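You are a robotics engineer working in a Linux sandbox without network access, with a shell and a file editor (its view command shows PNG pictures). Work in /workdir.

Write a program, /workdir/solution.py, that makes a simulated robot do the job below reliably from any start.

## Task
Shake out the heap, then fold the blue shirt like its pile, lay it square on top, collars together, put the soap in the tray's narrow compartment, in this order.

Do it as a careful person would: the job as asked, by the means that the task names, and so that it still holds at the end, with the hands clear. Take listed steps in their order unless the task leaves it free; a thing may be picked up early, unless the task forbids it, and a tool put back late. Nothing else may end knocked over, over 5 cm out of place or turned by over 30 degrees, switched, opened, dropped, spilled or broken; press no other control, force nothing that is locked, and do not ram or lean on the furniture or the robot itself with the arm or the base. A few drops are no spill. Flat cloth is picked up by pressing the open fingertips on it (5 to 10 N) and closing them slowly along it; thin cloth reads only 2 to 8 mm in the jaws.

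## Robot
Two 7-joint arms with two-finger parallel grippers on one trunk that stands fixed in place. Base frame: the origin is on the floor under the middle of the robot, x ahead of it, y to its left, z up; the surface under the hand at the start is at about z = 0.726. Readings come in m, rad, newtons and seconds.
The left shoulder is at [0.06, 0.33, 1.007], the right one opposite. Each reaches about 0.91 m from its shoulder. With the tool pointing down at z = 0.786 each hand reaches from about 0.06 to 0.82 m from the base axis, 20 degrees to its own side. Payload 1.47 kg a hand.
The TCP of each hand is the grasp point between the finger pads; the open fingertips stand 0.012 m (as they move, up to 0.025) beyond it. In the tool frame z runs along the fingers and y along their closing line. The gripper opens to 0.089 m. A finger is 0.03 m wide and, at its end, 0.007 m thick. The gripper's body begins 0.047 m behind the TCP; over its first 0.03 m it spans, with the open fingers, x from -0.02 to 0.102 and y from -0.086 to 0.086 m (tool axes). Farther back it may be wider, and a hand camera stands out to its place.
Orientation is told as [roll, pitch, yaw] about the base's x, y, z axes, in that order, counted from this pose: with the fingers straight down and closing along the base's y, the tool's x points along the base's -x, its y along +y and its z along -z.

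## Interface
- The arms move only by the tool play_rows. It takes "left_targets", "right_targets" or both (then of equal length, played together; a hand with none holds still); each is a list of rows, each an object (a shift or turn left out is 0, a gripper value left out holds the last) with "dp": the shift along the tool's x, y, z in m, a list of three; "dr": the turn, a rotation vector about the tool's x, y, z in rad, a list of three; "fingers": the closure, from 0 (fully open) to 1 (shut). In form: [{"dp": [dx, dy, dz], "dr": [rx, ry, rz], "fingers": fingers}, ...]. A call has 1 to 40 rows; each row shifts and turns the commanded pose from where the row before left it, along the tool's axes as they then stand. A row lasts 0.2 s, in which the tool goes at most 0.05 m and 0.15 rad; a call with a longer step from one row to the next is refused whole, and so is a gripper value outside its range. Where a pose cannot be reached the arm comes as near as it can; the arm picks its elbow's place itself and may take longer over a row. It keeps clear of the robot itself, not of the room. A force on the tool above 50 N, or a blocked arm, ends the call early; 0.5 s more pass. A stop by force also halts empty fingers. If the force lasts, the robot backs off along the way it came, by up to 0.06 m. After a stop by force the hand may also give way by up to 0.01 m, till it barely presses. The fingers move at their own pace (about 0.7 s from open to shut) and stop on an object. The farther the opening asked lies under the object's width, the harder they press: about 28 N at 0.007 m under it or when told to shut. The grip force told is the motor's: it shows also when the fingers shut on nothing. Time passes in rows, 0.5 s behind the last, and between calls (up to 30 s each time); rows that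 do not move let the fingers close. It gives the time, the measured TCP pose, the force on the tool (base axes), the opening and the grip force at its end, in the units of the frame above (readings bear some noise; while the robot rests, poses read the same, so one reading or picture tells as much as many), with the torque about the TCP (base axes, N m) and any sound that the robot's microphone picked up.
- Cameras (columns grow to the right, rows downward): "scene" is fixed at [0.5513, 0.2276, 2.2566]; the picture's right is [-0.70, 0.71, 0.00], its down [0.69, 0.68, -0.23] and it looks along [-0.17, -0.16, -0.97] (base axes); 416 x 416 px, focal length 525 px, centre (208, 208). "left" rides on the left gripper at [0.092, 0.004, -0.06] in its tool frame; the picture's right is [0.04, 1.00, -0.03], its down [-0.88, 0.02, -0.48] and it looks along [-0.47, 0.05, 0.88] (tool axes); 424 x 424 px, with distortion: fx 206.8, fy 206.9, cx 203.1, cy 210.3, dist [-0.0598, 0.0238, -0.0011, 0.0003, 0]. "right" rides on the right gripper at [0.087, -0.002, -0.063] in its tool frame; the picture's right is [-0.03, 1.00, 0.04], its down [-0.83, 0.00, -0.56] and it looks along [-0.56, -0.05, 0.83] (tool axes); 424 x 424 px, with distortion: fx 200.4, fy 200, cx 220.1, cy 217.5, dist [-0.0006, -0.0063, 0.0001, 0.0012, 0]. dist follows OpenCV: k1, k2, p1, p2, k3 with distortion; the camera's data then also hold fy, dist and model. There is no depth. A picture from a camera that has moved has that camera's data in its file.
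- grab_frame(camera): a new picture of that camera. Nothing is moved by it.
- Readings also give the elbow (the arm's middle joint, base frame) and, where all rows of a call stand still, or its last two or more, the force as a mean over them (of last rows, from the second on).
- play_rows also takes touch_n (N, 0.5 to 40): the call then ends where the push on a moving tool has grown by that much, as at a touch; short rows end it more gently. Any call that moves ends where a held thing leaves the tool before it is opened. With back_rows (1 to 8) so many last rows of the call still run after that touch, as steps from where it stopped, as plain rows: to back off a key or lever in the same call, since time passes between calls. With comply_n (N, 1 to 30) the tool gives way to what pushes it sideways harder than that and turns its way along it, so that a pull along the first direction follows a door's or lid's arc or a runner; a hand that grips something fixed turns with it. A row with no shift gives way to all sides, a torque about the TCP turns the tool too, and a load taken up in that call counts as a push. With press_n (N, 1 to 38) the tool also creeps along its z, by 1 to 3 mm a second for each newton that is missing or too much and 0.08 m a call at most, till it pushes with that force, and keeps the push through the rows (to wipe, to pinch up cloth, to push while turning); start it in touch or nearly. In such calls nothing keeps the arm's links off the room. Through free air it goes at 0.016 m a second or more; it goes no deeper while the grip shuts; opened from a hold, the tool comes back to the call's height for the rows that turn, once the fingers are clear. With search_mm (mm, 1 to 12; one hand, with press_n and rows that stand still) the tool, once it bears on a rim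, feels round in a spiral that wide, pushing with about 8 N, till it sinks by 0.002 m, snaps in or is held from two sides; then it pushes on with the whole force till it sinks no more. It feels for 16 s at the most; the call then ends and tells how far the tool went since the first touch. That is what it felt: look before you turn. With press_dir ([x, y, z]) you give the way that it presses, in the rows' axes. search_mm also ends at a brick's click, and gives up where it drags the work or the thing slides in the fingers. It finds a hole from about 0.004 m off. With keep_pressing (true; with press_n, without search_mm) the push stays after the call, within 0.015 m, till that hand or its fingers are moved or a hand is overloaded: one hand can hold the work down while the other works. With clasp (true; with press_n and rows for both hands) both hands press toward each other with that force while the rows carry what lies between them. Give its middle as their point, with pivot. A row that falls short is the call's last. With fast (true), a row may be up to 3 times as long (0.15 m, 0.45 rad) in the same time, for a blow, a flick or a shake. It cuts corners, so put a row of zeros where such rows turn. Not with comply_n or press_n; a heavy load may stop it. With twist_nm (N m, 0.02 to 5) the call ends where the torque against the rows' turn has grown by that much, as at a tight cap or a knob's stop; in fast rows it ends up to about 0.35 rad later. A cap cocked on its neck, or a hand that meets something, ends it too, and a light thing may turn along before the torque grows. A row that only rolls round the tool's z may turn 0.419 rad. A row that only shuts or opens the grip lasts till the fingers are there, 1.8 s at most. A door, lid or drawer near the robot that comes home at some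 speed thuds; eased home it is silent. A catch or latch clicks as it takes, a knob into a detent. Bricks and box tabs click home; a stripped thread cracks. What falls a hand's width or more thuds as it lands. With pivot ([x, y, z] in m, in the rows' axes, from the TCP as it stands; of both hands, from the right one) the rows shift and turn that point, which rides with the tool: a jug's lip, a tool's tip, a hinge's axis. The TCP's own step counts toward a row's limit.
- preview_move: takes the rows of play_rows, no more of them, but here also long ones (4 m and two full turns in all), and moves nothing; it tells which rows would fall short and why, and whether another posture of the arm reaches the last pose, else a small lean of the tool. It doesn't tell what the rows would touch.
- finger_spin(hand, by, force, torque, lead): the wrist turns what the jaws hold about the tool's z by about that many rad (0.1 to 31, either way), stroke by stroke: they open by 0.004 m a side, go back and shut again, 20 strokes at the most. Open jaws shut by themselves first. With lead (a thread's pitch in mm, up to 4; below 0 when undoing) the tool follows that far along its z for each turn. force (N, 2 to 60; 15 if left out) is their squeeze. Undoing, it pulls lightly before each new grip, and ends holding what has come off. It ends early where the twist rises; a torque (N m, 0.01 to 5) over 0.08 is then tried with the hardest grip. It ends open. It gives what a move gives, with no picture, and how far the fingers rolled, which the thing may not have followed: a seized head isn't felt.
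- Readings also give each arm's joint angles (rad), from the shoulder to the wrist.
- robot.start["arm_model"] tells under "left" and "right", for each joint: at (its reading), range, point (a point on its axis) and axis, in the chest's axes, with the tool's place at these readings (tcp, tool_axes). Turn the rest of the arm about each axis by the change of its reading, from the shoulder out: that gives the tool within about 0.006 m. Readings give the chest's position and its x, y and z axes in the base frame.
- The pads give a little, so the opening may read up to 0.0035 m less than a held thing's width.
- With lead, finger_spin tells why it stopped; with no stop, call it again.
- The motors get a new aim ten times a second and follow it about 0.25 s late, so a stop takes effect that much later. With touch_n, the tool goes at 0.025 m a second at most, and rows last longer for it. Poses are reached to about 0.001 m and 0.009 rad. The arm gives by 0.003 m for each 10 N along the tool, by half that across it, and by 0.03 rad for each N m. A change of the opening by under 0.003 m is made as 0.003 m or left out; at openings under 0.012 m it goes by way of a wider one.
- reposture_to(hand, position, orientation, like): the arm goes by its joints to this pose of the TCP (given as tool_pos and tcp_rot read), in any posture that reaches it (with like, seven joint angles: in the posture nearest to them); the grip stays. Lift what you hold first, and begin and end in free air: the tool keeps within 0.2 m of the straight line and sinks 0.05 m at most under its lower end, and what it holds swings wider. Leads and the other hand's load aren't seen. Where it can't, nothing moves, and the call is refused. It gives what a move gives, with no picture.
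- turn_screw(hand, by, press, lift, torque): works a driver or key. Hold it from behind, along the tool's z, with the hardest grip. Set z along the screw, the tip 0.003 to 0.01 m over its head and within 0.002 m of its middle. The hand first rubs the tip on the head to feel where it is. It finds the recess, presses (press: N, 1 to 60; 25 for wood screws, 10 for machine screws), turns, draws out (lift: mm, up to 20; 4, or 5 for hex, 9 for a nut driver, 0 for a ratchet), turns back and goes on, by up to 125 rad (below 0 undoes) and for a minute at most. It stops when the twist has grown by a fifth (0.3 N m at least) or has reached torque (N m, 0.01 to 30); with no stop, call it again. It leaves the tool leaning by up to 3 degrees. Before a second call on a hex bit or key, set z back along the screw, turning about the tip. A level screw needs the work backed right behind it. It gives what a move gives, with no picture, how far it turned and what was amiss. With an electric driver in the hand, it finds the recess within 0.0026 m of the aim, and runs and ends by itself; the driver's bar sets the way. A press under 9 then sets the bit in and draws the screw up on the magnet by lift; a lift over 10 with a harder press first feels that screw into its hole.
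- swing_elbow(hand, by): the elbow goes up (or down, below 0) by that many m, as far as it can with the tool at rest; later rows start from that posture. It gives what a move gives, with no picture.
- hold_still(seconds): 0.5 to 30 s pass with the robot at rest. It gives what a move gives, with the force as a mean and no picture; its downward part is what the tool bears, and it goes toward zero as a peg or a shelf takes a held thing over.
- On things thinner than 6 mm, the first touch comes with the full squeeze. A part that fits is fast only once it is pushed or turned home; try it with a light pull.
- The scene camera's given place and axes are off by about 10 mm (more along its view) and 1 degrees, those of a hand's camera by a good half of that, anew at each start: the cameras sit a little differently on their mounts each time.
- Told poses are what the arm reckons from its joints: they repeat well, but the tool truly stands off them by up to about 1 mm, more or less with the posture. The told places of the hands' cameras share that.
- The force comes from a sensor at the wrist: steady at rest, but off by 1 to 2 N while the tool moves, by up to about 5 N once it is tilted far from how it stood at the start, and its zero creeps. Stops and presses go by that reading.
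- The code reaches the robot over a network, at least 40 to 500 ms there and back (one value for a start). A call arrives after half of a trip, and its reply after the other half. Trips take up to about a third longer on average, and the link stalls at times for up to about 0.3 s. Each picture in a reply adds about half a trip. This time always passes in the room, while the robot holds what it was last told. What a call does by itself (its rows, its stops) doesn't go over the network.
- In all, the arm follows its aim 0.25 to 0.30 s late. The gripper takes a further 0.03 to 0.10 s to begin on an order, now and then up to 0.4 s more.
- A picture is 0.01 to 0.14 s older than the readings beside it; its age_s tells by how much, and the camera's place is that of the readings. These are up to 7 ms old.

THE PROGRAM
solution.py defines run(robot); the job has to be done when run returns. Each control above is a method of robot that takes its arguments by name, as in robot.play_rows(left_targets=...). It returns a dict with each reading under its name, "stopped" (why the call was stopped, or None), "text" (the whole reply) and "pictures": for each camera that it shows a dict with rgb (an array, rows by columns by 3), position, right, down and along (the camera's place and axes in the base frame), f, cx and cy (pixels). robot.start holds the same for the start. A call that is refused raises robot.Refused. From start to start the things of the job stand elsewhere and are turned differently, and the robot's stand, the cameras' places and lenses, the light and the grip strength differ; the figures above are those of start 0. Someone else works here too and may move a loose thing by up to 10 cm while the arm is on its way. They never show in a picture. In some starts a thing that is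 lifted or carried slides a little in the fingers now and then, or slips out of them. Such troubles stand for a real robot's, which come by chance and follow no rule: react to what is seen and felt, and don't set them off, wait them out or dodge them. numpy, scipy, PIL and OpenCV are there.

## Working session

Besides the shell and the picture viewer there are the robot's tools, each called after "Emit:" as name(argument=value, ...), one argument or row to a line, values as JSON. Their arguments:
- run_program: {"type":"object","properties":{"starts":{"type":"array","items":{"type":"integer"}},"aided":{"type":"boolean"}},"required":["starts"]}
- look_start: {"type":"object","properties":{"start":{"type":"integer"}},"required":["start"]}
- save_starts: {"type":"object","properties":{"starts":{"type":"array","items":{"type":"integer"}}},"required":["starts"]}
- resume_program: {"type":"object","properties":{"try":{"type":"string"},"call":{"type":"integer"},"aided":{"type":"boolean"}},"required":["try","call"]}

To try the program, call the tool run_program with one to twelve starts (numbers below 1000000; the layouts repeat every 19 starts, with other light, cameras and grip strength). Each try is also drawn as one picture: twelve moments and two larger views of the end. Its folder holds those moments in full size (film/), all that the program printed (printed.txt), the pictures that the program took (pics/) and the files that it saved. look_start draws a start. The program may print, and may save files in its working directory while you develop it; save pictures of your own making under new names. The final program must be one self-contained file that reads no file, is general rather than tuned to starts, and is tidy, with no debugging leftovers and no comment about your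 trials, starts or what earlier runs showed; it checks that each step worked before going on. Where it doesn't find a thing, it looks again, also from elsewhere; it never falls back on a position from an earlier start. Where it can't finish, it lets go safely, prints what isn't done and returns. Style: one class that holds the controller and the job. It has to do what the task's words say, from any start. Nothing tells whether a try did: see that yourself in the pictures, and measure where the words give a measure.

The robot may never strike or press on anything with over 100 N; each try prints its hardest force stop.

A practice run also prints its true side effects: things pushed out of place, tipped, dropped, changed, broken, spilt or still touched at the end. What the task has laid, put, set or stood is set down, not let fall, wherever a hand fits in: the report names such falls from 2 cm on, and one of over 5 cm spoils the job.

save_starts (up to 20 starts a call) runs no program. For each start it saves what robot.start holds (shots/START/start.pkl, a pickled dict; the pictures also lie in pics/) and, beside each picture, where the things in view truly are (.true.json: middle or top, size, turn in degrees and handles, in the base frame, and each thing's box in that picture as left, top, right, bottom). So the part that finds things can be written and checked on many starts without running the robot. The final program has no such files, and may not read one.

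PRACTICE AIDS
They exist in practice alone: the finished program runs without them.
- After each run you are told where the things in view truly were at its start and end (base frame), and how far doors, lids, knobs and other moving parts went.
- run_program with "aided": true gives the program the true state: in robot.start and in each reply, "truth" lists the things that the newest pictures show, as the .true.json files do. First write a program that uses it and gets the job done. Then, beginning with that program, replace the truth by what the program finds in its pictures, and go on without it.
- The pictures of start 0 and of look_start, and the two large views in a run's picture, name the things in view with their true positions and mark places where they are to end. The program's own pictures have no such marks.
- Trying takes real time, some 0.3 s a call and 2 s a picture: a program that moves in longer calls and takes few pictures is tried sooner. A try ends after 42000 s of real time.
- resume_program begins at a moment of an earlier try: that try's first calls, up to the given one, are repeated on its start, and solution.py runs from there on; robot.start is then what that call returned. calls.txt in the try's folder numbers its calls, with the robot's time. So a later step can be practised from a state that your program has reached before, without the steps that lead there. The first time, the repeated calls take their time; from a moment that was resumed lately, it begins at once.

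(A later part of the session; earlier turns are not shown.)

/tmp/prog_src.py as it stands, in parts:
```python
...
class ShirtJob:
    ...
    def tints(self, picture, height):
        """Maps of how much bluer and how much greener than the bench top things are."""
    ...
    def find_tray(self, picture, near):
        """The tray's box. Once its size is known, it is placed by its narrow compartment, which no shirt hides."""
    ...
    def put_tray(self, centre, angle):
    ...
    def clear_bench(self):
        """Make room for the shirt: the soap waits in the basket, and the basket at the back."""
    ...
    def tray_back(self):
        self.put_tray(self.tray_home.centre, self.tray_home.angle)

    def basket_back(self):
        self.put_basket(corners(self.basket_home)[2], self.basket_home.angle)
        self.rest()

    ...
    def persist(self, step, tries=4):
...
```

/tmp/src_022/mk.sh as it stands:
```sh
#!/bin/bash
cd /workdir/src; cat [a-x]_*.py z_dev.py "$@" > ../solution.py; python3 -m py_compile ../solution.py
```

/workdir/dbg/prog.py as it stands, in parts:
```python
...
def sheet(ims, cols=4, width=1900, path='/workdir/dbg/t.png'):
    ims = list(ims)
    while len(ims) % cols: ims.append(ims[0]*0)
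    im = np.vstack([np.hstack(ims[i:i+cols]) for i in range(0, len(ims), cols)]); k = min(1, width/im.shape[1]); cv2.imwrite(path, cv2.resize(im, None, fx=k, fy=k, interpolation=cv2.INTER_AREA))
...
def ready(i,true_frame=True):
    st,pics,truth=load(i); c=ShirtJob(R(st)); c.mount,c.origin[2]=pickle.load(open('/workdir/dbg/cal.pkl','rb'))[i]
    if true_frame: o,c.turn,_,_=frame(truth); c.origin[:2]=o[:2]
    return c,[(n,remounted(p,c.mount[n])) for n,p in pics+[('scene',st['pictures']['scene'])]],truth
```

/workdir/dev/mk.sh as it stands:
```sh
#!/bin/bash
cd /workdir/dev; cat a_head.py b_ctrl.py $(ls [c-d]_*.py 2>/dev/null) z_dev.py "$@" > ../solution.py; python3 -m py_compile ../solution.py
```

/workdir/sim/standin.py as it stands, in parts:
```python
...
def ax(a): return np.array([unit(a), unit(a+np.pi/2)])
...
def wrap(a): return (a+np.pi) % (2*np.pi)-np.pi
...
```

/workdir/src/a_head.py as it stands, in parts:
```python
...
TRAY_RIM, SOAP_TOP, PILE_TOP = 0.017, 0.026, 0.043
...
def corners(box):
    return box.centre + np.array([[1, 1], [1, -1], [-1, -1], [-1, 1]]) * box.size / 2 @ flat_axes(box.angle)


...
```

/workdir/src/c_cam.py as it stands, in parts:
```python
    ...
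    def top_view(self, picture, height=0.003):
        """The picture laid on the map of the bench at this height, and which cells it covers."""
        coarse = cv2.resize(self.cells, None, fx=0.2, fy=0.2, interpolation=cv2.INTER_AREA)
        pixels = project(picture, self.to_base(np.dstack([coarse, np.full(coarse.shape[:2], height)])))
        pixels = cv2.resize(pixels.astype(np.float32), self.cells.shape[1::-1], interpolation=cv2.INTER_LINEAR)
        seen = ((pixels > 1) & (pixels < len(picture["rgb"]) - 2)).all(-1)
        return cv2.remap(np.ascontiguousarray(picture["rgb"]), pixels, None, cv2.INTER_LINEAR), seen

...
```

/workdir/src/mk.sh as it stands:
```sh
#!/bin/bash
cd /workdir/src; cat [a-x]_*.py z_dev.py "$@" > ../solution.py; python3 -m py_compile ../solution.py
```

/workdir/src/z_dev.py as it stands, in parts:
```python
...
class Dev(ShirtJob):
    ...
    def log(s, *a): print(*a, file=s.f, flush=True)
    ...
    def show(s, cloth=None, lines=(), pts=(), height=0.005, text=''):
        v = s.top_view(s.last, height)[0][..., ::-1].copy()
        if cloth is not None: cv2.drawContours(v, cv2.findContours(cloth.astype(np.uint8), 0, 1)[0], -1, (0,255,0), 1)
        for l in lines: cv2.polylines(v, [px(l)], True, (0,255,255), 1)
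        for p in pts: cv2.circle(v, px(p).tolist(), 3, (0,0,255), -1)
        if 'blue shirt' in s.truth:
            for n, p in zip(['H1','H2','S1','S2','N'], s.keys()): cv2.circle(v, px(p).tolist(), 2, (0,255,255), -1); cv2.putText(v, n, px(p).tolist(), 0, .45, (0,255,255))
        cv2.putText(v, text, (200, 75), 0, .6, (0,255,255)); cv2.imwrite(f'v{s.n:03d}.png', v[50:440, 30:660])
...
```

```bash
cd /workdir; cat src/g_*.py
```

```text
    # ---------------------------------------------------------------- handling cloth

    def pinch(self, grips, yaw=None, gap=0.045, floor=0.0):
        """Press the open fingertips on the cloth at each hand's place, shut them and lift a little."""
        at = lambda height: {h: self.level_grip(h, [*place, floor + height], self.outward(h, place) if yaw is None else yaw, gap=gap)
                             for h, place in grips.items()}
        self.travel(at(0.14))
        self.go(at(0.02), {**at(0.0), "speed": 0.1}, speed=0.35)
        for _ in range(8):
            push = {h: self.force(h)[2] for h in grips}
            if all(3 < force < 14 for force in push.values()):
                break
            self.move({h: self.shifted(h, [0, 0, -0.004 if force < 1.2 else 0.00045 * (force - 8)]) for h, force in push.items()})
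        shut = lambda lift, gap, rows: {**{h: self.shifted(h, [0, 0, lift], gap=gap) for h in grips}, "rows": rows}
        self.carry(shut(-0.001, gap / 2, 1), shut(0.0, 0, 4), shut(0.03, 0, 1), hands=grips)

    def carry(self, *legs, hands=HANDS, **options):
        self.go(*legs, **options)
        if not all(self.holds(h) for h in hands):
            raise Trouble("the shirt is not in the jaws")

    def bar(self, middle, height, span, angle=np.pi / 2, yaw=0.0, lean=0.0, **more):
        """A leg that has the hands this far apart, the left one towards the heading angle from their middle."""
        return {**{h: dict(at=[*(middle + SIDE[h] * span / 2 * unit(angle)), height], yaw=yaw, lean=[lean, 0]) for h in HANDS}, **more}

    def tension(self):
        line = self.place("left") - self.place("right")
        return (self.force("right") - self.force("left")) @ line / norm(line) / 2

    def release(self, *hands):
        hands = hands or HANDS
        self.move({**{h: dict(gap=0.045) for h in hands}, "rows": 2}, {**{h: self.shifted(h, [0, 0, 0.14]) for h in hands}, "speed": 0.3},
                  {h: dict(gap=JAWS) for h in hands})
        self.rest(*hands)

    def let_go(self):
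        """Set down whatever the hands hold on the free part of the bench, and bring them to rest."""
        laden = [h for h in HANDS if self.place(h)[2] > 0.08 and (self.holds(h) or self.holds_soap(h))]
        with suppress(Trouble):
            if laden:
                over = lambda height: {h: dict(at=[0.25, 0.14 + SIDE[h] * 0.13 * (len(laden) - 1), height], yaw=0.0) for h in laden}
                aside = {h: dict(at=[0.2, 0.1 + SIDE[h] * 0.36, 0.5], yaw=0.0) for h in HANDS}
                self.move({**aside, **over(max(self.place(h)[2] for h in laden))}, over(0.05), speed=0.3)
                self.move(over(0.006), touch_n=4)
        with suppress(Trouble):
            self.move({h: dict(gap=min(self.state[h + "_gripper_width"] + 0.03, JAWS)) for h in HANDS})
            self.move({h: self.shifted(h, [0, 0, max(0.2 - self.place(h)[2], 0)]) for h in HANDS}, {h: dict(gap=JAWS) for h in HANDS}, speed=0.3)
            self.rest()

    def shake(self, hands):
        strokes = [[0.04, 0, -0.11], [0, 0, 0], [-0.04, 0, -0.11], [0, 0, 0]]
        self.carry(*[{h: self.shifted(h, stroke) for h in hands} for stroke in strokes], hands=hands, speed=0.7)

    def hoist(self, hand, place, floor):
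        """Lift the shirt clear of the bench in one hand and shake it, with the other hand watching. Gives the hand's place."""
        other, side = OTHER[hand], SIDE[hand]
        top = np.array([0.24, 0.11 - 0.11 * side, 0.82])
        self.travel({other: as_goal(self.view_pose(other, np.array([0.16, top[1] - 0.24 * side, 0.5]), top[:2] + [0.05, 0], 0.5 * side))})
        self.pinch({hand: place}, floor=floor)
        self.carry({hand: self.shifted(hand, [0, 0, 0.2])}, {hand: dict(at=top, yaw=self.outward(hand, top))}, hands=[hand])
        self.shake([hand])
        return top

    def trail(self, hand, place, floor):
        """Hoist the shirt, trail its lowest end on the bench, lower if it hangs short, and pinch that end with the other hand."""
        other, side = OTHER[hand], SIDE[hand]
        top = self.hoist(hand, place, floor)
        for lower in (0.0, 0.22):
            path = top + [[0, 0, -lower], [0, 0.46 * side, -0.46 - lower]]
            self.carry(*[{hand: dict(at=at, yaw=self.outward(hand, at))} for at in path], hands=[hand], speed=0.35)
            cloth = self.find_cloth(self.picture(other)) & (side * (self.cells[..., 1] - top[1]) < 0.28)
            if grown(cloth, -12).any():
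                points = self.cells[cloth]
                return self.pinch({other: self.hold_near(cloth, points[norm(points - path[1, :2]).argmax()])}, floor=0.003)
        raise Trouble("the shirt's end is not found")

    def lane_middle(self, span):
        """Where the middle between the hands goes so that the shirt lands between tray and wall."""
        return min(corners(self.tray)[:, 1].max() + span / 2 + 0.11, WALL_SIDE - span / 2)

    def hang(self, span, step, height):
        """Lift the shirt in both hands, draw them apart till it is taut, and shake it. Gives their distance."""
        held = lambda span: self.bar([0.25, self.lane_middle(span)], height, span)
        self.carry({h: self.shifted(h, 0.03 * (self.place(OTHER[h]) - self.place(h)) + [0, 0, 0.17]) for h in HANDS}, held(span))
        slack = min(self.tension(), 1.0)
        while self.tension() < slack + 0.9 and span < 0.78:
            span += step
            self.carry(held(span))
        if self.tension() > slack + 2.5:
            span -= min((self.tension() - slack - 1.2) / 130, step)
            self.carry(held(span))
        self.shake(HANDS)
        return span

    def lay(self, *legs):
        for h in HANDS:
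            self.straighten(h)
        self.carry(*legs)
        self.release()

    def common_reach(self, v, span, height):
        return min(self.farthest(h, v + SIDE[h] * span / 2, height) for h in HANDS)

    def lay_towards(self, span, drop):
        """Lay the hanging shirt out from the back of the bench to its near edge. That turns it over."""
        v = self.lane_middle(span)
        far = min(0.03 + drop, self.common_reach(v, span, drop + 0.03))
        path = [(far, drop + 0.03, 0.3), (far, drop - 0.03, 0.15), (0.23, 0.2, 0.35), (0.03, 0.022, 0.25)]
        self.lay(*[self.bar([u, v], height, span, speed=speed) for u, height, speed in path])

    def lay_away(self, span):
        """Lay the shirt, which hangs by one side, out from the near edge to the back, with its sleeves tucked under."""
        v = self.lane_middle(span)
        far = min(0.49, self.common_reach(v, span, 0.02))
        path = [(0.14, 0.62, 0.25), (0.14, 0.57, 0.15), (0.01, 0.46, 0.25), (0.01, 0.42, 0.2), (far - 0.05, 0.06, 0.3), (far, 0.02, 0.15)]
        self.lay(*[self.bar([u, v], height, span, speed=speed) for u, height, speed in path])

    def spread_shirt(self):
        """Shake the shirt out and lay it down, again and again, till it lies flat across the bench, front up. Gives its pose."""
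        other_face = 1.0
        while self.shakes_left:
            self.shakes_left -= 1
            cloth, grips = self.locate_shirt(), None
            if cloth.sum() * self.CELL ** 2 > 0.14:
                pose, crease, misfit = self.match_cut(cloth)
                if misfit < 0.55:
                    grips, span, doubt = self.best_grips(cloth, pose, crease)
            if not grips:
                self.trail(*self.loose_end(cloth))
                self.lay_towards(self.hang(0.48, 0.06, 0.65), 0.52)
                continue
            ready = misfit < 0.45 and doubt < 0.15 and abs(np.cos(pose[2])) < 0.4 and min(place[0] for place in grips.values()) > crease + 0.25
            if ready:
                face = self.front_shows(pose)
                ready, other_face = face > np.clip(other_face + 0.1, 0.24, 0.34), face
            self.pinch(grips, floor=0.001)
            span = self.hang(span - 0.02, 0.03, 0.67)
            if not ready:
                self.lay_towards(span, 0.58)
                continue
            self.lay_away(span)
            side = np.sign(np.sin(pose[2]))
            pose, off = self.fit_outline(self.locate_shirt(), BODY, [0.27, self.lane_middle(span) - 0.3 * side, side * np.pi / 2])
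            if np.percentile(np.abs(off), 90) < 0.02:
                return pose
        raise Trouble("the shirt does not come to lie flat")

    # ---------------------------------------------------------------- folding

    def fold_across(self, pose):
        """Lift the shirt by its side seams so that it doubles over to the pile's length, give it a quarter turn, and lay
        it down with the chest on top. Gives the way that the collar then points along u, 1 or -1."""
        seams = sorted(pose[:2] + turned(np.array([[SHIRT_LENGTH - self.pile.size[0], side] for side in (0.218, -0.218)]), pose[2]), key=lambda place: -place[0])
        middle, span, way = np.mean(seams, 0), self.SPAN, -np.sign(np.sin(pose[2]))
        v = np.clip(self.to_bench([0.06, 0, 0])[1] + 0.17, 0.2, WALL_SIDE - 0.02 - span / 2)
        near = np.clip(self.to_bench(self.shoulder["left"])[0] + 0.28, 0.045, 0.13)
        start, end = (near, near + 0.36) if way < 0 else (near + 0.36, near)
        self.pinch(dict(zip(HANDS, seams)), yaw=0.0)
        taken = {h: self.pose(h) for h in HANDS}

        def swing(middle, height, angle, speed):
            leg = self.bar(middle, height, span, angle, speed=speed)
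            for h in HANDS:
                leg[h].update(yaw=taken[h][3] + self.TWIST * angle, lean=turned(taken[h][4:], angle) * self.KEEP)
            return leg

        self.carry(swing(middle, 0.2, 0.1, 0.35), swing(middle, 0.36, 0.6, 0.35), swing([0.23, 0.2], 0.4, 1.1, 0.35), swing([0.23, v], 0.4, np.pi / 2, 0.35))
        path = [(start, 0.4, 0.25), (start, 0.33, 0.15), (end + 0.05 * way, 0.05, 0.3), (end, 0.015, 0.15)]
        self.lay(*[swing([u, v], height, np.pi / 2, speed) for u, height, speed in path])
        self.side_fold_line(way)
        return way

    def side_fold_line(self, way):
        """Where to pinch the doubled shirt, at the hem that lies under the chest and at the cross fold; and how far it reaches to the right."""
        cloth = self.locate_shirt()
        middle = self.extent(cloth, 1, 0.22).mean()
        across = middle + np.linspace(-0.15, 0.15, 7)
        folds, tops = np.transpose([self.extent(cloth, 0, v)[::int(way)] for v in across])
        fold, angle = np.array([folds.mean(), middle]), heading(way * np.array([1, -np.polyfit(across, folds, 1)[0]]))
        length, neck = turned(self.find_collar(cloth, [tops[3] + 0.02 * way, middle, angle], 0.06)[:2] - fold, -angle)
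        waist = self.extent(cloth, 1, fold[0] + 0.05 * way)
        if abs(length - 0.008 - self.pile.size[0]) > 0.02 or abs(np.ptp(waist) - 0.48) > 0.04 or abs(way * (waist.mean() - middle) - neck) > 0.04:
            raise Trouble("the doubled shirt does not lie square")
        aside = neck - way * (self.pile.size[1] / 2 - 0.008)
        line = fold + turned(np.array([[0.024, aside], [min(SHIRT_LENGTH - length, length - 0.02) - 0.035, aside]]), angle)
        return line[::int(way)], self.cells[cloth][:, 1].min()

    def fold_onto_pile(self, way):
        """Lift the doubled shirt along its right fold line, so that this side folds back, give it a quarter turn,
        and lay it on the pile so that its other side folds under."""
        _, right = self.side_fold_line(way)
        self.put_tray(np.array([0.175, min(right - 0.025, 0.04) - self.tray.size[0] / 2]), -way * np.pi / 2)
        line, _ = self.side_fold_line(way)
        self.pinch(dict(zip(HANDS, line)), yaw=0.0, gap=0.06, floor=0.003)
        middle, span, pile = line.mean(0), norm(line[0] - line[1]) + 0.008, self.pile
        angle = wrap(pile.angle, np.pi / 2, np.pi)
        aim = pile.centre + (0.023 + span / 2 - pile.size[0] / 2) * unit(pile.angle)
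        swing = lambda middle, height, angle, lean, speed: self.bar(middle, height, span, angle, angle - np.pi, lean, speed=speed)
        over = lambda beyond, height, lean, speed: swing(aim + beyond * unit(angle - np.pi / 2), PILE_TOP + height, angle, lean, speed)
        self.carry(swing(middle, 0.15, np.pi, 0, 0.25), swing(middle, 0.35, 2.6, 0, 0.35), swing((middle + aim) / 2, 0.54, 2.0, 0.4, 0.35), over(-0.1, 0.53, 0.5, 0.35))
        self.carry(over(-0.1, 0.46, 0.5, 0.15), over(0.23, 0.215, 0.5, 0.3), over(0.08, 0.21, 0.3, 0.3), over(-0.04, 0.11, 0.3, 0.3), over(-0.11, 0.03, 0.3, 0.15))
        self.release()

    def check_packet(self):
        """See that the folded shirt keeps within the pile's edges, with its collar in the middle over the pile's."""
        pile, height = self.pile, PILE_TOP + 0.015
        blue, _ = self.tints(self.look_at("right", pile.centre, 0.55), height)
        packet = largest_blob((blue > 0.25) & self.inside(pile, 0.12), 5)
        if (packet & ~self.inside(pile, 0.02)).sum() > 10:
            raise Trouble("the folded shirt sticks out over its pile")
        collar = np.r_[pile.centre + pile.size[0] / 2 * unit(pile.angle), pile.angle]
        if self.neckline(self.look_at("right", collar[:2] - 0.08 * unit(pile.angle), 0.3 + height), collar, height, 0.03) < 0.25:
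            raise Trouble("the collar does not show in the middle")
        self.rest("right")

    def take_back(self):
        """Lift the shirt from wherever it lies, set it down on the free part of the bench, and put the tray back."""
        hand, place, floor = self.loose_end(self.locate_shirt())
        self.hoist(hand, place, floor)
        self.carry(*[{hand: dict(at=[0.25, 0.23, height])} for height in (0.7, 0.05)], hands=[hand], speed=0.35)
        self.release(hand)
        self.rest()
        self.tray_back()
```

```bash
cd /workdir; cat src/h_*.py src/z_dev.py; cat dbg/prog.py dbg/h.py dbg/ed.py; cat lg
```

```text
    # ---------------------------------------------------------------- the job

    def persist(self, step, tries=4):
        for left in range(tries)[::-1]:
            try:
                return step()
            except Trouble:
                if not left:
                    raise
                self.let_go()

    def stack_shirt(self, tries=4):
        """Shake out, fold and stack the shirt; begin anew while the result is not neat."""
        for left in range(tries)[::-1]:
            way = self.persist(lambda: self.fold_across(self.spread_shirt()), 12)
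            try:
                self.fold_onto_pile(way)
                return self.check_packet()
            except Trouble:
                if not left:
                    raise
                self.let_go()
                self.persist(self.take_back)

    def work(self):
        """Do the job. After a step that fails, only the tidying up is still done."""
        steps = [("finding the things", lambda: self.persist(self.survey)), ("making room for the shirt", self.clear_bench),
                 ("shaking out, folding and stacking the shirt", self.stack_shirt), ("putting the tray back", self.tray_back),
                 ("putting the soap in the tray", self.store_soap), ("putting the basket back", self.basket_back)]
        for name, step in steps:
            try:
                step()
            except Trouble as trouble:
                print(f"Not done: {name} ({trouble}).")
                self.let_go()
                if not self.basket_home:
                    print("Not done: the shirt and the soap.")
                    return

import time, pickle, traceback, sys
np.set_printoptions(precision=3, suppress=True, linewidth=200)
def px(p): return np.round((np.array([.8,.7])-np.asarray(p)[...,:2])[...,::-1]/.002).astype(np.int32)
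class Dev(ShirtJob):
    def __init__(s, robot):
        s.n = 0; s.truth = {}; s.hist = []; s.f = open('log.txt', 'w'); s.note(robot.start); s.last = None
        super().__init__(robot)
    def note(s, r):
        for t in r.get('truth') or []:
            n = t['name']
            if n != 'folded blue shirt' or n not in s.truth or t['centre'][2] > s.truth[n]['centre'][2] - .005: s.truth[n] = t
    def log(s, *a): print(*a, file=s.f, flush=True)
    def keys(s):
        sh = s.truth['blue shirt']; return s.to_bench(sh['own_corners'] + [sh['neck']])
    def memory(s):
        return {k: ('box', *v) if isinstance(v, Box) else v.copy() if hasattr(v, 'copy') else v for k, v in s.__dict__.items() if k not in ('robot','state','cells','f','hist','truth','last','chance','n')}
    def call(s, name, **k):
        who = [f.name for f in traceback.extract_stack() if f.name not in ('call','move','go','carry','<lambda>','<listcomp>','picture','persist')][-2:]
        t = time.time()
        try: r = super().call(name, **k)
        except Exception as e: s.log('REFUSED', who, str(e)[:200]); raise
        s.n += 1; s.note(r); s.hist.append((name, k, dict(r), s.memory()))
        if name == 'grab_frame':
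            s.log(f"[{s.n}] pic {k['camera']} {who[0]}/{who[1]}", *((*np.round(s.keys()*100).astype(int).tolist(), s.truth['blue shirt']['lies_open']) if 'blue shirt' in s.truth else ()))
        else:
            s.log(f"[{s.n}] {who[0]}/{who[1]} {time.time()-t:.0f}s t={r.get('t')} {(r.get('stopped') or '')[10:90]}",
              *[f"{h[0]}:{s.place(h)} w={s.state[h+'_gripper_width']*1000:.1f} F={s.force(h).round(1)}" for h in HANDS if h+'_targets' in k or k.get('hand')==h],
              *[l.replace('out of reach, approached as far as the arm can','OOR') for l in r['text'].split('\n') if 'reach' in l or 'sound' in l or 'heard' in l or 'meet' in l])
        return r
    def picture(s, camera):
        s.last = super().picture(camera); return s.last
    def let_go(s):
        s.log('LET GO', sys.exc_info()[1]); super().let_go()
    def show(s, cloth=None, lines=(), pts=(), height=0.005, text=''):
        v = s.top_view(s.last, height)[0][..., ::-1].copy()
        if cloth is not None: cv2.drawContours(v, cv2.findContours(cloth.astype(np.uint8), 0, 1)[0], -1, (0,255,0), 1)
        for l in lines: cv2.polylines(v, [px(l)], True, (0,255,255), 1)
        for p in pts: cv2.circle(v, px(p).tolist(), 3, (0,0,255), -1)
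        if 'blue shirt' in s.truth:
            for n, p in zip(['H1','H2','S1','S2','N'], s.keys()): cv2.circle(v, px(p).tolist(), 2, (0,255,255), -1); cv2.putText(v, n, px(p).tolist(), 0, .45, (0,255,255))
        cv2.putText(v, text, (200, 75), 0, .6, (0,255,255)); cv2.imwrite(f'v{s.n:03d}.png', v[50:440, 30:660])
    def true_face(s):
        K = s.keys()[:, :2]; a, b = K[4]-K[:2].mean(0), K[1]-K[0]; return a[0]*b[1]-a[1]*b[0] < 0
    def fit_outline(s, cloth, outline, pose):
        p, off = super().fit_outline(cloth, outline, pose); s.log('OUTLINE', p, np.int32(off*1000)); s.show(cloth, pts=p[:2]+turned(outline, p[2]), text='%.3f' % np.percentile(abs(off), 90)); return p, off
    def side_fold_line(s, way):
        r = [()]
        try: r = super().side_fold_line(way); s.log('LINE', *r[0], r[1]); return r
        finally: s.show(s.find_cloth(s.last), pts=r[0])
    def match_cut(s, cloth):
        r = super().match_cut(cloth); s.seen(cloth, *r); s.limit -= 1; assert s.limit > 0; return r
    limit = 99
    SPAN, TWIST, KEEP = 0.435, 1.0, 1.0
    def neckline(s, *a):
        r = super().neckline(*a); s.log('NECK %.2f' % r, 'blue shirt' in s.truth and s.true_face())
        return float(s.true_face() or a[2] > .02) if s.stand_in else r
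    stand_in = False
    def stack_shirt(s): super().stack_shirt(s.redo)
    redo = 1
    def check_packet(s):
        s.picture('right'); s.show(lines=[corners(s.pile)], height=.058); super().check_packet()
    def loose_end(s, cloth):
        r = super().loose_end(cloth); s.show(cloth, pts=[r[1]]); s.limit -= 1; assert s.limit > 0; return r
    def seen(s, cloth, pose, crease, misfit):
        o = turned(resampled(CUT, .01), pose[2])+pose[:2]; o[:, 0] = crease+abs(o[:, 0]-crease); s.log('FIT', pose, '%.3f %.2f' % (crease, misfit)); s.show(cloth, [o], text='%.2f' % misfit)
for _n in ('find_tray', 'find_pile', 'find_soap', 'find_basket', 'best_grips'):
    def _w(s, *a, _n=_n, **k):
        r = getattr(super(Dev, s), _n)(*a, **k); s.log('  ', _n, str(r).replace('array', '').replace('np.float64', '')); return r
    setattr(Dev, _n, _w)
def run(robot):
    c = Dev(robot)
    try: experiment(c)
    except Exception: c.log(traceback.format_exc())
    pickle.dump(c.hist, open('hist.pkl', 'wb'))
import os; os.environ.setdefault('OPENBLAS_NUM_THREADS', '1')
import glob,sys,time
sys.path.insert(0,'/workdir/dbg')
from survey import load,frame
import pickle
_s=''.join(open(f).read() for f in sorted(glob.glob('/workdir/src/[a-x]_*.py'))); open('/tmp/prog_src.py','w').write(_s)
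exec(compile(_s,'/tmp/prog_src.py','exec'))
np.set_printoptions(precision=3,suppress=True,linewidth=200)
class R:
    def __init__(s,st): s.start=st
def sheet(ims, cols=4, width=1900, path='/workdir/dbg/t.png'):
    ims = list(ims)
    while len(ims) % cols: ims.append(ims[0]*0)
    im = np.vstack([np.hstack(ims[i:i+cols]) for i in range(0, len(ims), cols)]); k = min(1, width/im.shape[1]); cv2.imwrite(path, cv2.resize(im, None, fx=k, fy=k, interpolation=cv2.INTER_AREA))
def px(p): return np.round((np.array([.8,.7])-np.asarray(p)[...,:2])[...,::-1]/.002).astype(np.int32)
def ready(i,true_frame=True):
    st,pics,truth=load(i); c=ShirtJob(R(st)); c.mount,c.origin[2]=pickle.load(open('/workdir/dbg/cal.pkl','rb'))[i]
    if true_frame: o,c.turn,_,_=frame(truth); c.origin[:2]=o[:2]
    return c,[(n,remounted(p,c.mount[n])) for n,p in pics+[('scene',st['pictures']['scene'])]],truth
from prog import *
_H={}
def hist(run):
    d=glob.glob('/workdir/runs/'+run.replace('_','_start'))[0]
    if d not in _H: _H[d]=pickle.load(open(d+'/hist.pkl','rb'))
    return _H[d]
def at(run,n):
    H=hist(run); n=n if n>0 else len(H)+n+1; name,k,r,mem=H[n-1]; c=ShirtJob(R([e[2] for e in H[:n] if 'left_tool_pos' in e[2]][-1]))
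    c.__dict__.update({k:Box(*v[1:]) if isinstance(v,tuple) and isinstance(v[0],str) else v for k,v in mem.items()})
    tr={}
    for e in H[:n]:
        for t in e[2].get('truth') or []:
            m=t['name']
            if m!='folded blue shirt' or m not in tr or t['centre'][2]>tr[m]['centre'][2]-.005: tr[m]=t
    return c,(remounted(r['pictures'][k['camera']],c.mount[k['camera']]) if name=='grab_frame' else None),tr
def patch(c,p,centre,half,h,size=480,angle=0):
    o=np.linspace(half,-half,size); g=centre+np.stack(np.meshgrid(o,o,indexing='ij'),-1)@flat_axes(angle)
    return cv2.remap(np.ascontiguousarray(p['rgb'][...,::-1]),project(p,c.to_base(np.dstack([g,np.full(g.shape[:2],h)]))).astype(np.float32),None,cv2.INTER_CUBIC), lambda q: np.int32(np.round(((half-(np.asarray(q)[...,:2]-centre)@flat_axes(angle).T)/(2*half)*(size-1))[...,::-1]))
def packet(run,n,size=620,marks=True):
    c,p,tr=at(run,n); P=tr['folded blue shirt']; a=wrap(np.radians(P['yaw']+90)-c.turn,c.tray.angle,np.pi); b=Box(c.to_bench(P['centre'])[:2],a,np.array([.372,.286]))
    im,f=patch(c,p,b.centre,.25,.058,size,a); S=tr['blue shirt']; loc=lambda q:(c.to_bench(q)[...,:2]-b.centre)@flat_axes(a).T
    if marks:
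        for q in resampled(corners(b),.02): cv2.circle(im,f(q).tolist(),1,(0,0,255),-1)
        for q in S['corners']: cv2.circle(im,f(c.to_bench([*q[:2],0])).tolist(),3,(0,255,0),-1)
        for q in S['own_corners']+[S['neck']]: cv2.circle(im,f(c.to_bench(q)).tolist(),2,(0,255,255),-1)
    cv2.putText(im,f'{run}:{n}',(5,20),0,.6,(0,255,255),2); return im
if __name__=='__main__':
    sheet([packet(a.split(':')[0],int(a.split(':')[1])) for a in sys.argv[2:]],int(sys.argv[1]))
def sub(p, *pairs):
    p = p if '/' in p else '/workdir/src/'+p; s = open(p).read()
    for a, b in zip(pairs[::2], pairs[1::2]):
        assert s.count(a) == 1, (s.count(a), a); s = s.replace(a, b)
    open(p, 'w').write(s)
def put(text, after=None):
    """replace the method of that name wherever it stands in src (or add it after another)"""
    import re, glob
    text = text.strip('\n')+'\n\n'; name = after or re.search(r'def (\w+)', text)[1]
    for p in glob.glob('/workdir/src/[a-x]_*.py'):
        s = open(p).read(); m = re.search(r'^    def %s\(.*?(?=^    def |^    # ----|^\S|\Z)' % name, s, re.S | re.M)
        if m: open(p, 'w').write(s[:m.start()]+(m[0].rstrip('\n')+'\n\n' if after else '')+(text if '\n' in text.strip() else '')+s[m.end():]); return
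    raise KeyError(name)
def rep(*pairs):
    """replace wherever it stands in src; report misses and go on"""
    import glob
    for a, b in zip(pairs[::2], pairs[1::2]):
        hits = [(p, open(p).read()) for p in glob.glob('/workdir/src/[a-z]_*.py')]; hits = [(p, s) for p, s in hits if a in s]
        if len(hits) != 1 or hits[0][1].count(a) != 1: print('MISS', [(p, s.count(a)) for p, s in hits], a[:80]); continue
        open(hits[0][0], 'w').write(hits[0][1].replace(a, b))
#!/bin/bash
# lg RUN FROM [TO]
awk -v a=$2 -v b=${3:-9999} 'match($0,/^\[[0-9]+\]/){n=substr($0,2,RLENGTH-2)+0} n>=a&&n<=b' /workdir/runs/${1/_/_start}/log.txt | grep -v "travel/reposture" | sed 's/\[[-0-9]*, [-0-9]*, [-0-9]*\] //g; s/  */ /g; s/ F=/ /g; s/\[ /[/g; s/ \]/]/g; s/\b0\././g; s/the force on the tool changed by as much as was asked; the[ c]*/TOUCH /' | cut -c1-200
```

```bash
cd /workdir/dbg; cat > /tmp/t4.py <<'E'
from prog import *
c,shots,truth=ready(4)
ims=[]
for n,p in shots:
    if n!='right': continue
    b=c.find_tray(p,0.0); print(n,b)
    blue,green=c.tints(p,TRAY_RIM)
    orange=-np.max([blue + green, 2.5 * blue, 5 * green], 0)
    th=np.clip(0.45 * np.percentile(orange, 99.3), 0.35, 0.7); print(th,np.percentile(orange, 99.3))
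    v=c.top_view(p,TRAY_RIM)[0][...,::-1].copy()
    cv2.drawContours(v, cv2.findContours((orange>th).astype(np.uint8), 1, 1)[0], -1, (0,255,0), 1)
    ims.append(v)
sheet(ims,3)
E
cp /tmp/t4.py t4.py; python3 t4.py; cat survey.py | head -40
```

```text
right None
0.56580615 1.257347
right None
0.45696267 1.0154727
right None
0.428923 0.95316225
right None
0.5017758 1.1150573
import pickle,glob,sys,numpy as np,cv2
sys.path.insert(0,'/workdir/dbg')
from util import *
def load(i):
    d=glob.glob(f'/workdir/runs/01[23]_start{i}')[0]
    h=pickle.load(open(d+'/hist.pkl','rb'))
    st=pickle.load(open(f'/workdir/shots/{i}/start.pkl','rb'))
    pics=[(c,st['pictures'][c]) for c in ('left','right')]; truth={}
    for n,k,r,f in h:
        if n=='grab_frame':
            pics.append((k['camera'],r['pictures'][k['camera']]))
            for t in r.get('truth') or []:
                m=t['name']
                if m!='folded blue shirt' or m not in truth or t['centre'][2]>truth[m]['centre'][2]-.005: truth[m]=t
    return st,pics,truth
if __name__=='__main__':
    i=int(sys.argv[1]); st,pics,truth=load(i)
    for t in truth.values(): print(t)
    print({k:v for k,v in pics[2][1].items() if k!='rgb'})
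    ims=[p['rgb'][...,::-1] for c,p in pics]
    cv2.imwrite('/workdir/dbg/t.png',np.vstack([np.hstack(ims[0::2]),np.hstack(ims[1::2])]))
def frame(truth):
    n=truth["tray's narrow compartment"]; a=np.radians(n['yaw']+90); R=np.array([[np.cos(a),-np.sin(a)],[np.sin(a),np.cos(a)]])
    t=truth.get('orange van tray') or dict(centre=np.array(n['top'][:2])+.65*n['size'][0]*R[:,0],size=[n['size'][0]*1.032,n['size'][0]*1.58])
    o=np.array(t['centre'][:2])+R@[-.29,t['size'][0]/2+.26]
    return np.r_[o,n['top'][2]-.004],a,(lambda p:(np.array(p[:2])-o)@R),t
```

View /workdir/dbg/t.png

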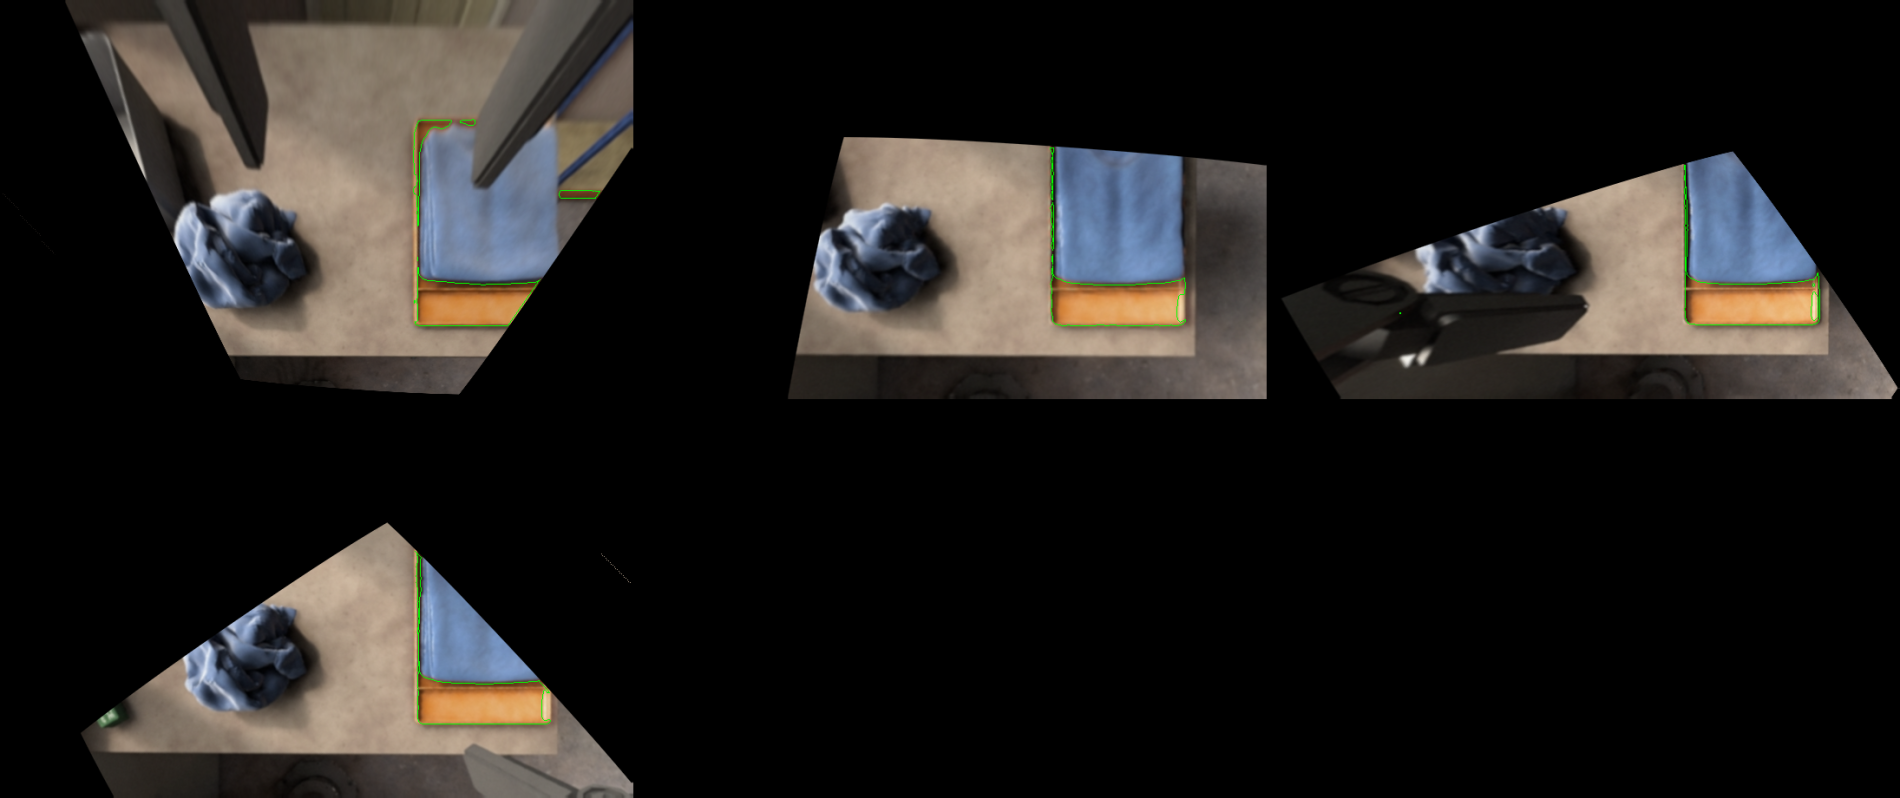

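```bash
cd /workdir/sim; grep -n "def follow" -A42 standin.py; cat r1.py; cat /tmp/fold.txt; cat sl; nproc
```

```text
49:    def follow(s, dt):
50-        goals = {}
51-        for h in M:
52-            p, R = s.tip(h); yaw = np.arctan2(R[1, 1], R[0, 1])+np.pi/2; k = s.held[h]; t = s.box['tray']
53-            if k and k[0] == 'cloth': l = s.lag[h]; g = 1-.6**(dt/.04); l[0] = l[0]+g*(p-l[0]); l[1] = l[1]+g*(l[0]-l[1]); goals[h] = (l[1], R)
54-            elif k:
55-                b = s.box[k[0]]; so = s.box['soap']; loc = ax(b[1])@(so[0]-b[0]); a0 = b[1]; b[:2] = p[:2]+k[1]@ax(yaw), wrap(yaw+k[2])
56-                if k[0] == 'basket' and (abs(loc) < b[2]/2).all(): so[:2] = b[0]+loc@ax(b[1]), so[1]+b[1]-a0
57-            elif p[2] < .003 and s.w[h] > .08 and np.linalg.norm(p[:2]-t[0]+(t[2][0]/2-.003)*unit(t[1])) < .025:
58-                yaw += np.pi*(abs(wrap(yaw-t[1])) > 1.6); d = wrap(yaw-t[1]); s.side = getattr(s, 'side', 0) if abs(d) < .6 else np.sign(d)
59-                if d*s.side < .33: t[1] = wrap(yaw-.33*s.side); t[0] = p[:2]+(t[2][0]/2-.003)*unit(t[1])
60-        if goals or s.wake > 0:
61-            s.solids(); s.c.run(dt, goals); s.wake -= dt; s.active += dt
62-        s.t += dt
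63-    def play_rows(s, fast=False, touch_n=None, **k):
64-        s.n += 1; hs = [h for h in M if h+'_targets' in k]; cur = {h: fk(h, s.q[h])[:2] for h in hs}; stop = None; short = False
65-        assert 1 <= len(k[hs[0]+'_targets']) <= 40
66-        for i in range(len(k[hs[0]+'_targets'])):
67-            dt = .2; qs = {h: [] for h in hs}
68-            for h in hs:
69-                row = k[h+'_targets'][i]; p, R = cur[h]; dp = np.array(row['dp']); dr = np.array(row['dr']); q = s.q[h]
70-                assert np.linalg.norm(dp) <= (.15 if fast else .05) and np.linalg.norm(dr) <= (.45 if fast else .15), (dp, dr)
71-                for u in (.25, .5, .75, 1):
72-                    cur[h] = p+R@dp*u, R@Rot.from_rotvec(dr*u).as_matrix(); q = ik(h, q, *cur[h]); qs[h].append(q)
73-                e = np.linalg.norm(fk(h, q)[0]-cur[h][0]); short |= e > .02
74-                if e > .004: s.flag(h[0]+'short', e)
75-                if abs(s.q[h]-q).max() > .8: s.flag(h[0]+'whip', abs(s.q[h]-q).max())
76-                dt = max(dt, abs(s.q[h]-q).max()/1.5)
77-                if 'fingers' in row: assert 0 <= row['fingers'] <= 1; s.jaws(h, .089*(1-row['fingers']))
78-            for j in range(4):
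79-                for h in hs: s.q[h] = qs[h][j]
80-                s.follow(dt/4)
81-                if max(s.push(h) for h in hs) > (touch_n or 50): stop = 'stopped by force'; break
82-            s.check()
83-            if s.film is not None and s.c.grips: s.film.append((s.n, X.copy()))
84-            if stop or short: break
85-        for j in range(14): s.follow(.048)
86-        s.t += .3
87-        return {**s.reply(), 'stopped': stop}
88-    def grab_frame(s, camera):
89-        s.n += 1; s.t += .7; c = dict(s.start['pictures'][camera])
90-        if camera in M:
91-            p, R = fk(camera, s.q[camera])[:2]; c.update({k: R@v+p*(k == 'position') for k, v in s.cam[camera].items()}); c['dist'] = np.zeros(5); c['fy'] = c['f']
from standin import *
from multiprocessing import Pool
import traceback, shutil, time
def job(a):
    i, seed = a; d = f'/tmp/sim/{i}_{seed}'; shutil.rmtree(d, ignore_errors=True); os.makedirs(d); os.chdir(d); t = time.time()
    r = Robot(i, seed); c, m = controller(r); out = ''
    try: exec(sys.argv[1], {**vars(m), **globals(), 'c': c, 'r': r, 'm': m, 'seed': seed})
    except Exception: out = traceback.format_exc()[-330:]
    L = {int(l[1:l.index(']')]): l.split()[1] for l in open('log.txt') if l[0] == '[' and l[1:l.index(']')].isdigit()}
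    print(i, seed, 't=%.0f/%.0f real %.0f' % (r.t, r.active, time.time()-t), ' '.join(f'{n}{L.get(n,"")}:{k}={v}' for (n, k), v in r.warn.items()), out, flush=True)
if __name__ == '__main__': Pool(2).map(job, eval(sys.argv[2]), 1)
c.cleared(); m.SHIRT_LENGTH=.66; sd=1 if seed%2 else -1
r.c.flat((.27,.13-.31*sd),sd*np.pi/2); r.c.run(.3)
way=c.fold_across(np.array([.27,.13-.31*sd,sd*np.pi/2])); c.fold_onto_pile(way)
try: c.check_packet()
except Trouble as e: print(e)
X[:N,:2]+=3; c.tray_back(); c.store_soap(); c.basket_back(); c.picture("right"); c.show()
2cat: sl: No such file or directory
```

```bash
cd /workdir/sim; python3 - <<'E'
s=open('standin.py').read()
a=s[s.index("            elif p[2] < .003 and s.w[h] > .08"):s.index("        if goals or s.wake > 0:")]
b='''            elif p[2] < .005 and s.w[h] > .08 and (abs(ax(t[1])@(p[:2]-t[0])+[t[2][0]/2-.003, 0]) < [.025, .1]).all():
                yaw += np.pi*(abs(wrap(yaw-t[1])) > 1.6); d = wrap(yaw-t[1])
                if abs(d) > .6: s.side = np.sign(d); s.aside = (ax(t[1])@(p[:2]-t[0]))[1]
                if d*s.side < .33: t[1] = wrap(yaw-.33*s.side); t[0] = p[:2]+np.array([t[2][0]/2-.003, -s.aside])@ax(t[1])
'''
open('standin.py','w').write(s.replace(a,b))
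E
sed -n '/def check/,/def follow/p;/def push/,/def /p' standin.py | head -40; cat ../sl
time python3 r1.py "c.cleared(); X[:N,:2]+=3; way=1 if seed%2 else -1
c.put_tray(np.array([0.175, 0.0-c.tray.size[0]/2]), -way*np.pi/2); c.tray_back()" '[(6,0),(6,1),(11,0),(11,1),(8,0),(8,1),(12,0),(12,1),(9,0),(9,1),(5,0),(5,1),(18,0),(18,1),(14,0),(14,1),(2,0),(2,1),(4,0),(4,1),(10,0),(10,1)]'
```

```text
    def push(s, h): p = s.tip(h)[0]; return max(s.floor(p)-p[2]-.013*(s.w[h]/.089)**4, 0)*3300 if not s.held[h] else 0
    def reply(s, text=''):
#!/bin/bash
awk -v a=$2 -v b=${3:-9999} 'match($0,/^\[[0-9]+\]/){n=substr($0,2,RLENGTH-2)+0} n>=a&&n<=b' /tmp/sim/$1/log.txt | grep -v "travel/reposture" | sed 's/\[[-0-9]*, [-0-9]*, [-0-9]*\] //g; s/  */ /g; s/ F=\[[^]]*\]//g; s/\[ /[/g; s/ \]/]/g; s/\b0\././g' | cut -c1-170
6 0 t=47/0 real 1  
6 1 t=47/0 real 2  
11 0 t=47/0 real 1  
11 1 t=51/0 real 2 13travel/reposture:rlim7=-0.047 14put_tray/turn_tray:rlim7=-0.042 15put_tray/turn_tray:rlim7=-0.04 
8 0 t=47/0 real 1  
8 1 t=48/0 real 1  
12 0 t=47/0 real 1  
12 1 t=50/0 real 1  
9 0 t=47/0 real 1  
9 1 t=49/0 real 1  
5 0 t=47/0 real 1  
5 1 t=50/0 real 1  
18 0 t=47/0 real 1  
18 1 t=50/0 real 1  
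14 0 t=47/0 real 1  
14 1 t=49/0 real 1  
2 0 t=47/0 real 1  
2 1 t=48/0 real 1  
4 0 t=47/0 real 1  
4 1 t=47/0 real 1  
10 0 t=47/0 real 1  
10 1 t=49/0 real 1  
real	0m16.520s
user	0m29.547s
sys	0m0.663s
```

```bash
cd /workdir; cat > /tmp/e.py <<'E'
def experiment(c):
    c.persist(c.survey); c.log('FRAME', c.origin, c.turn, c.tray, c.pile, c.basket, c.basket_rim); c.clear_bench()
    for way in (1, -1):
        c.put_tray(np.array([0.175, -0.02 - c.tray.size[0] / 2]), -way * np.pi / 2); c.show(lines=[corners(c.tray), corners(c.pile)], height=.017); c.tray_back()
    c.basket_back()
E
src/mk.sh /tmp/e.py
```

```text
(no output)
```

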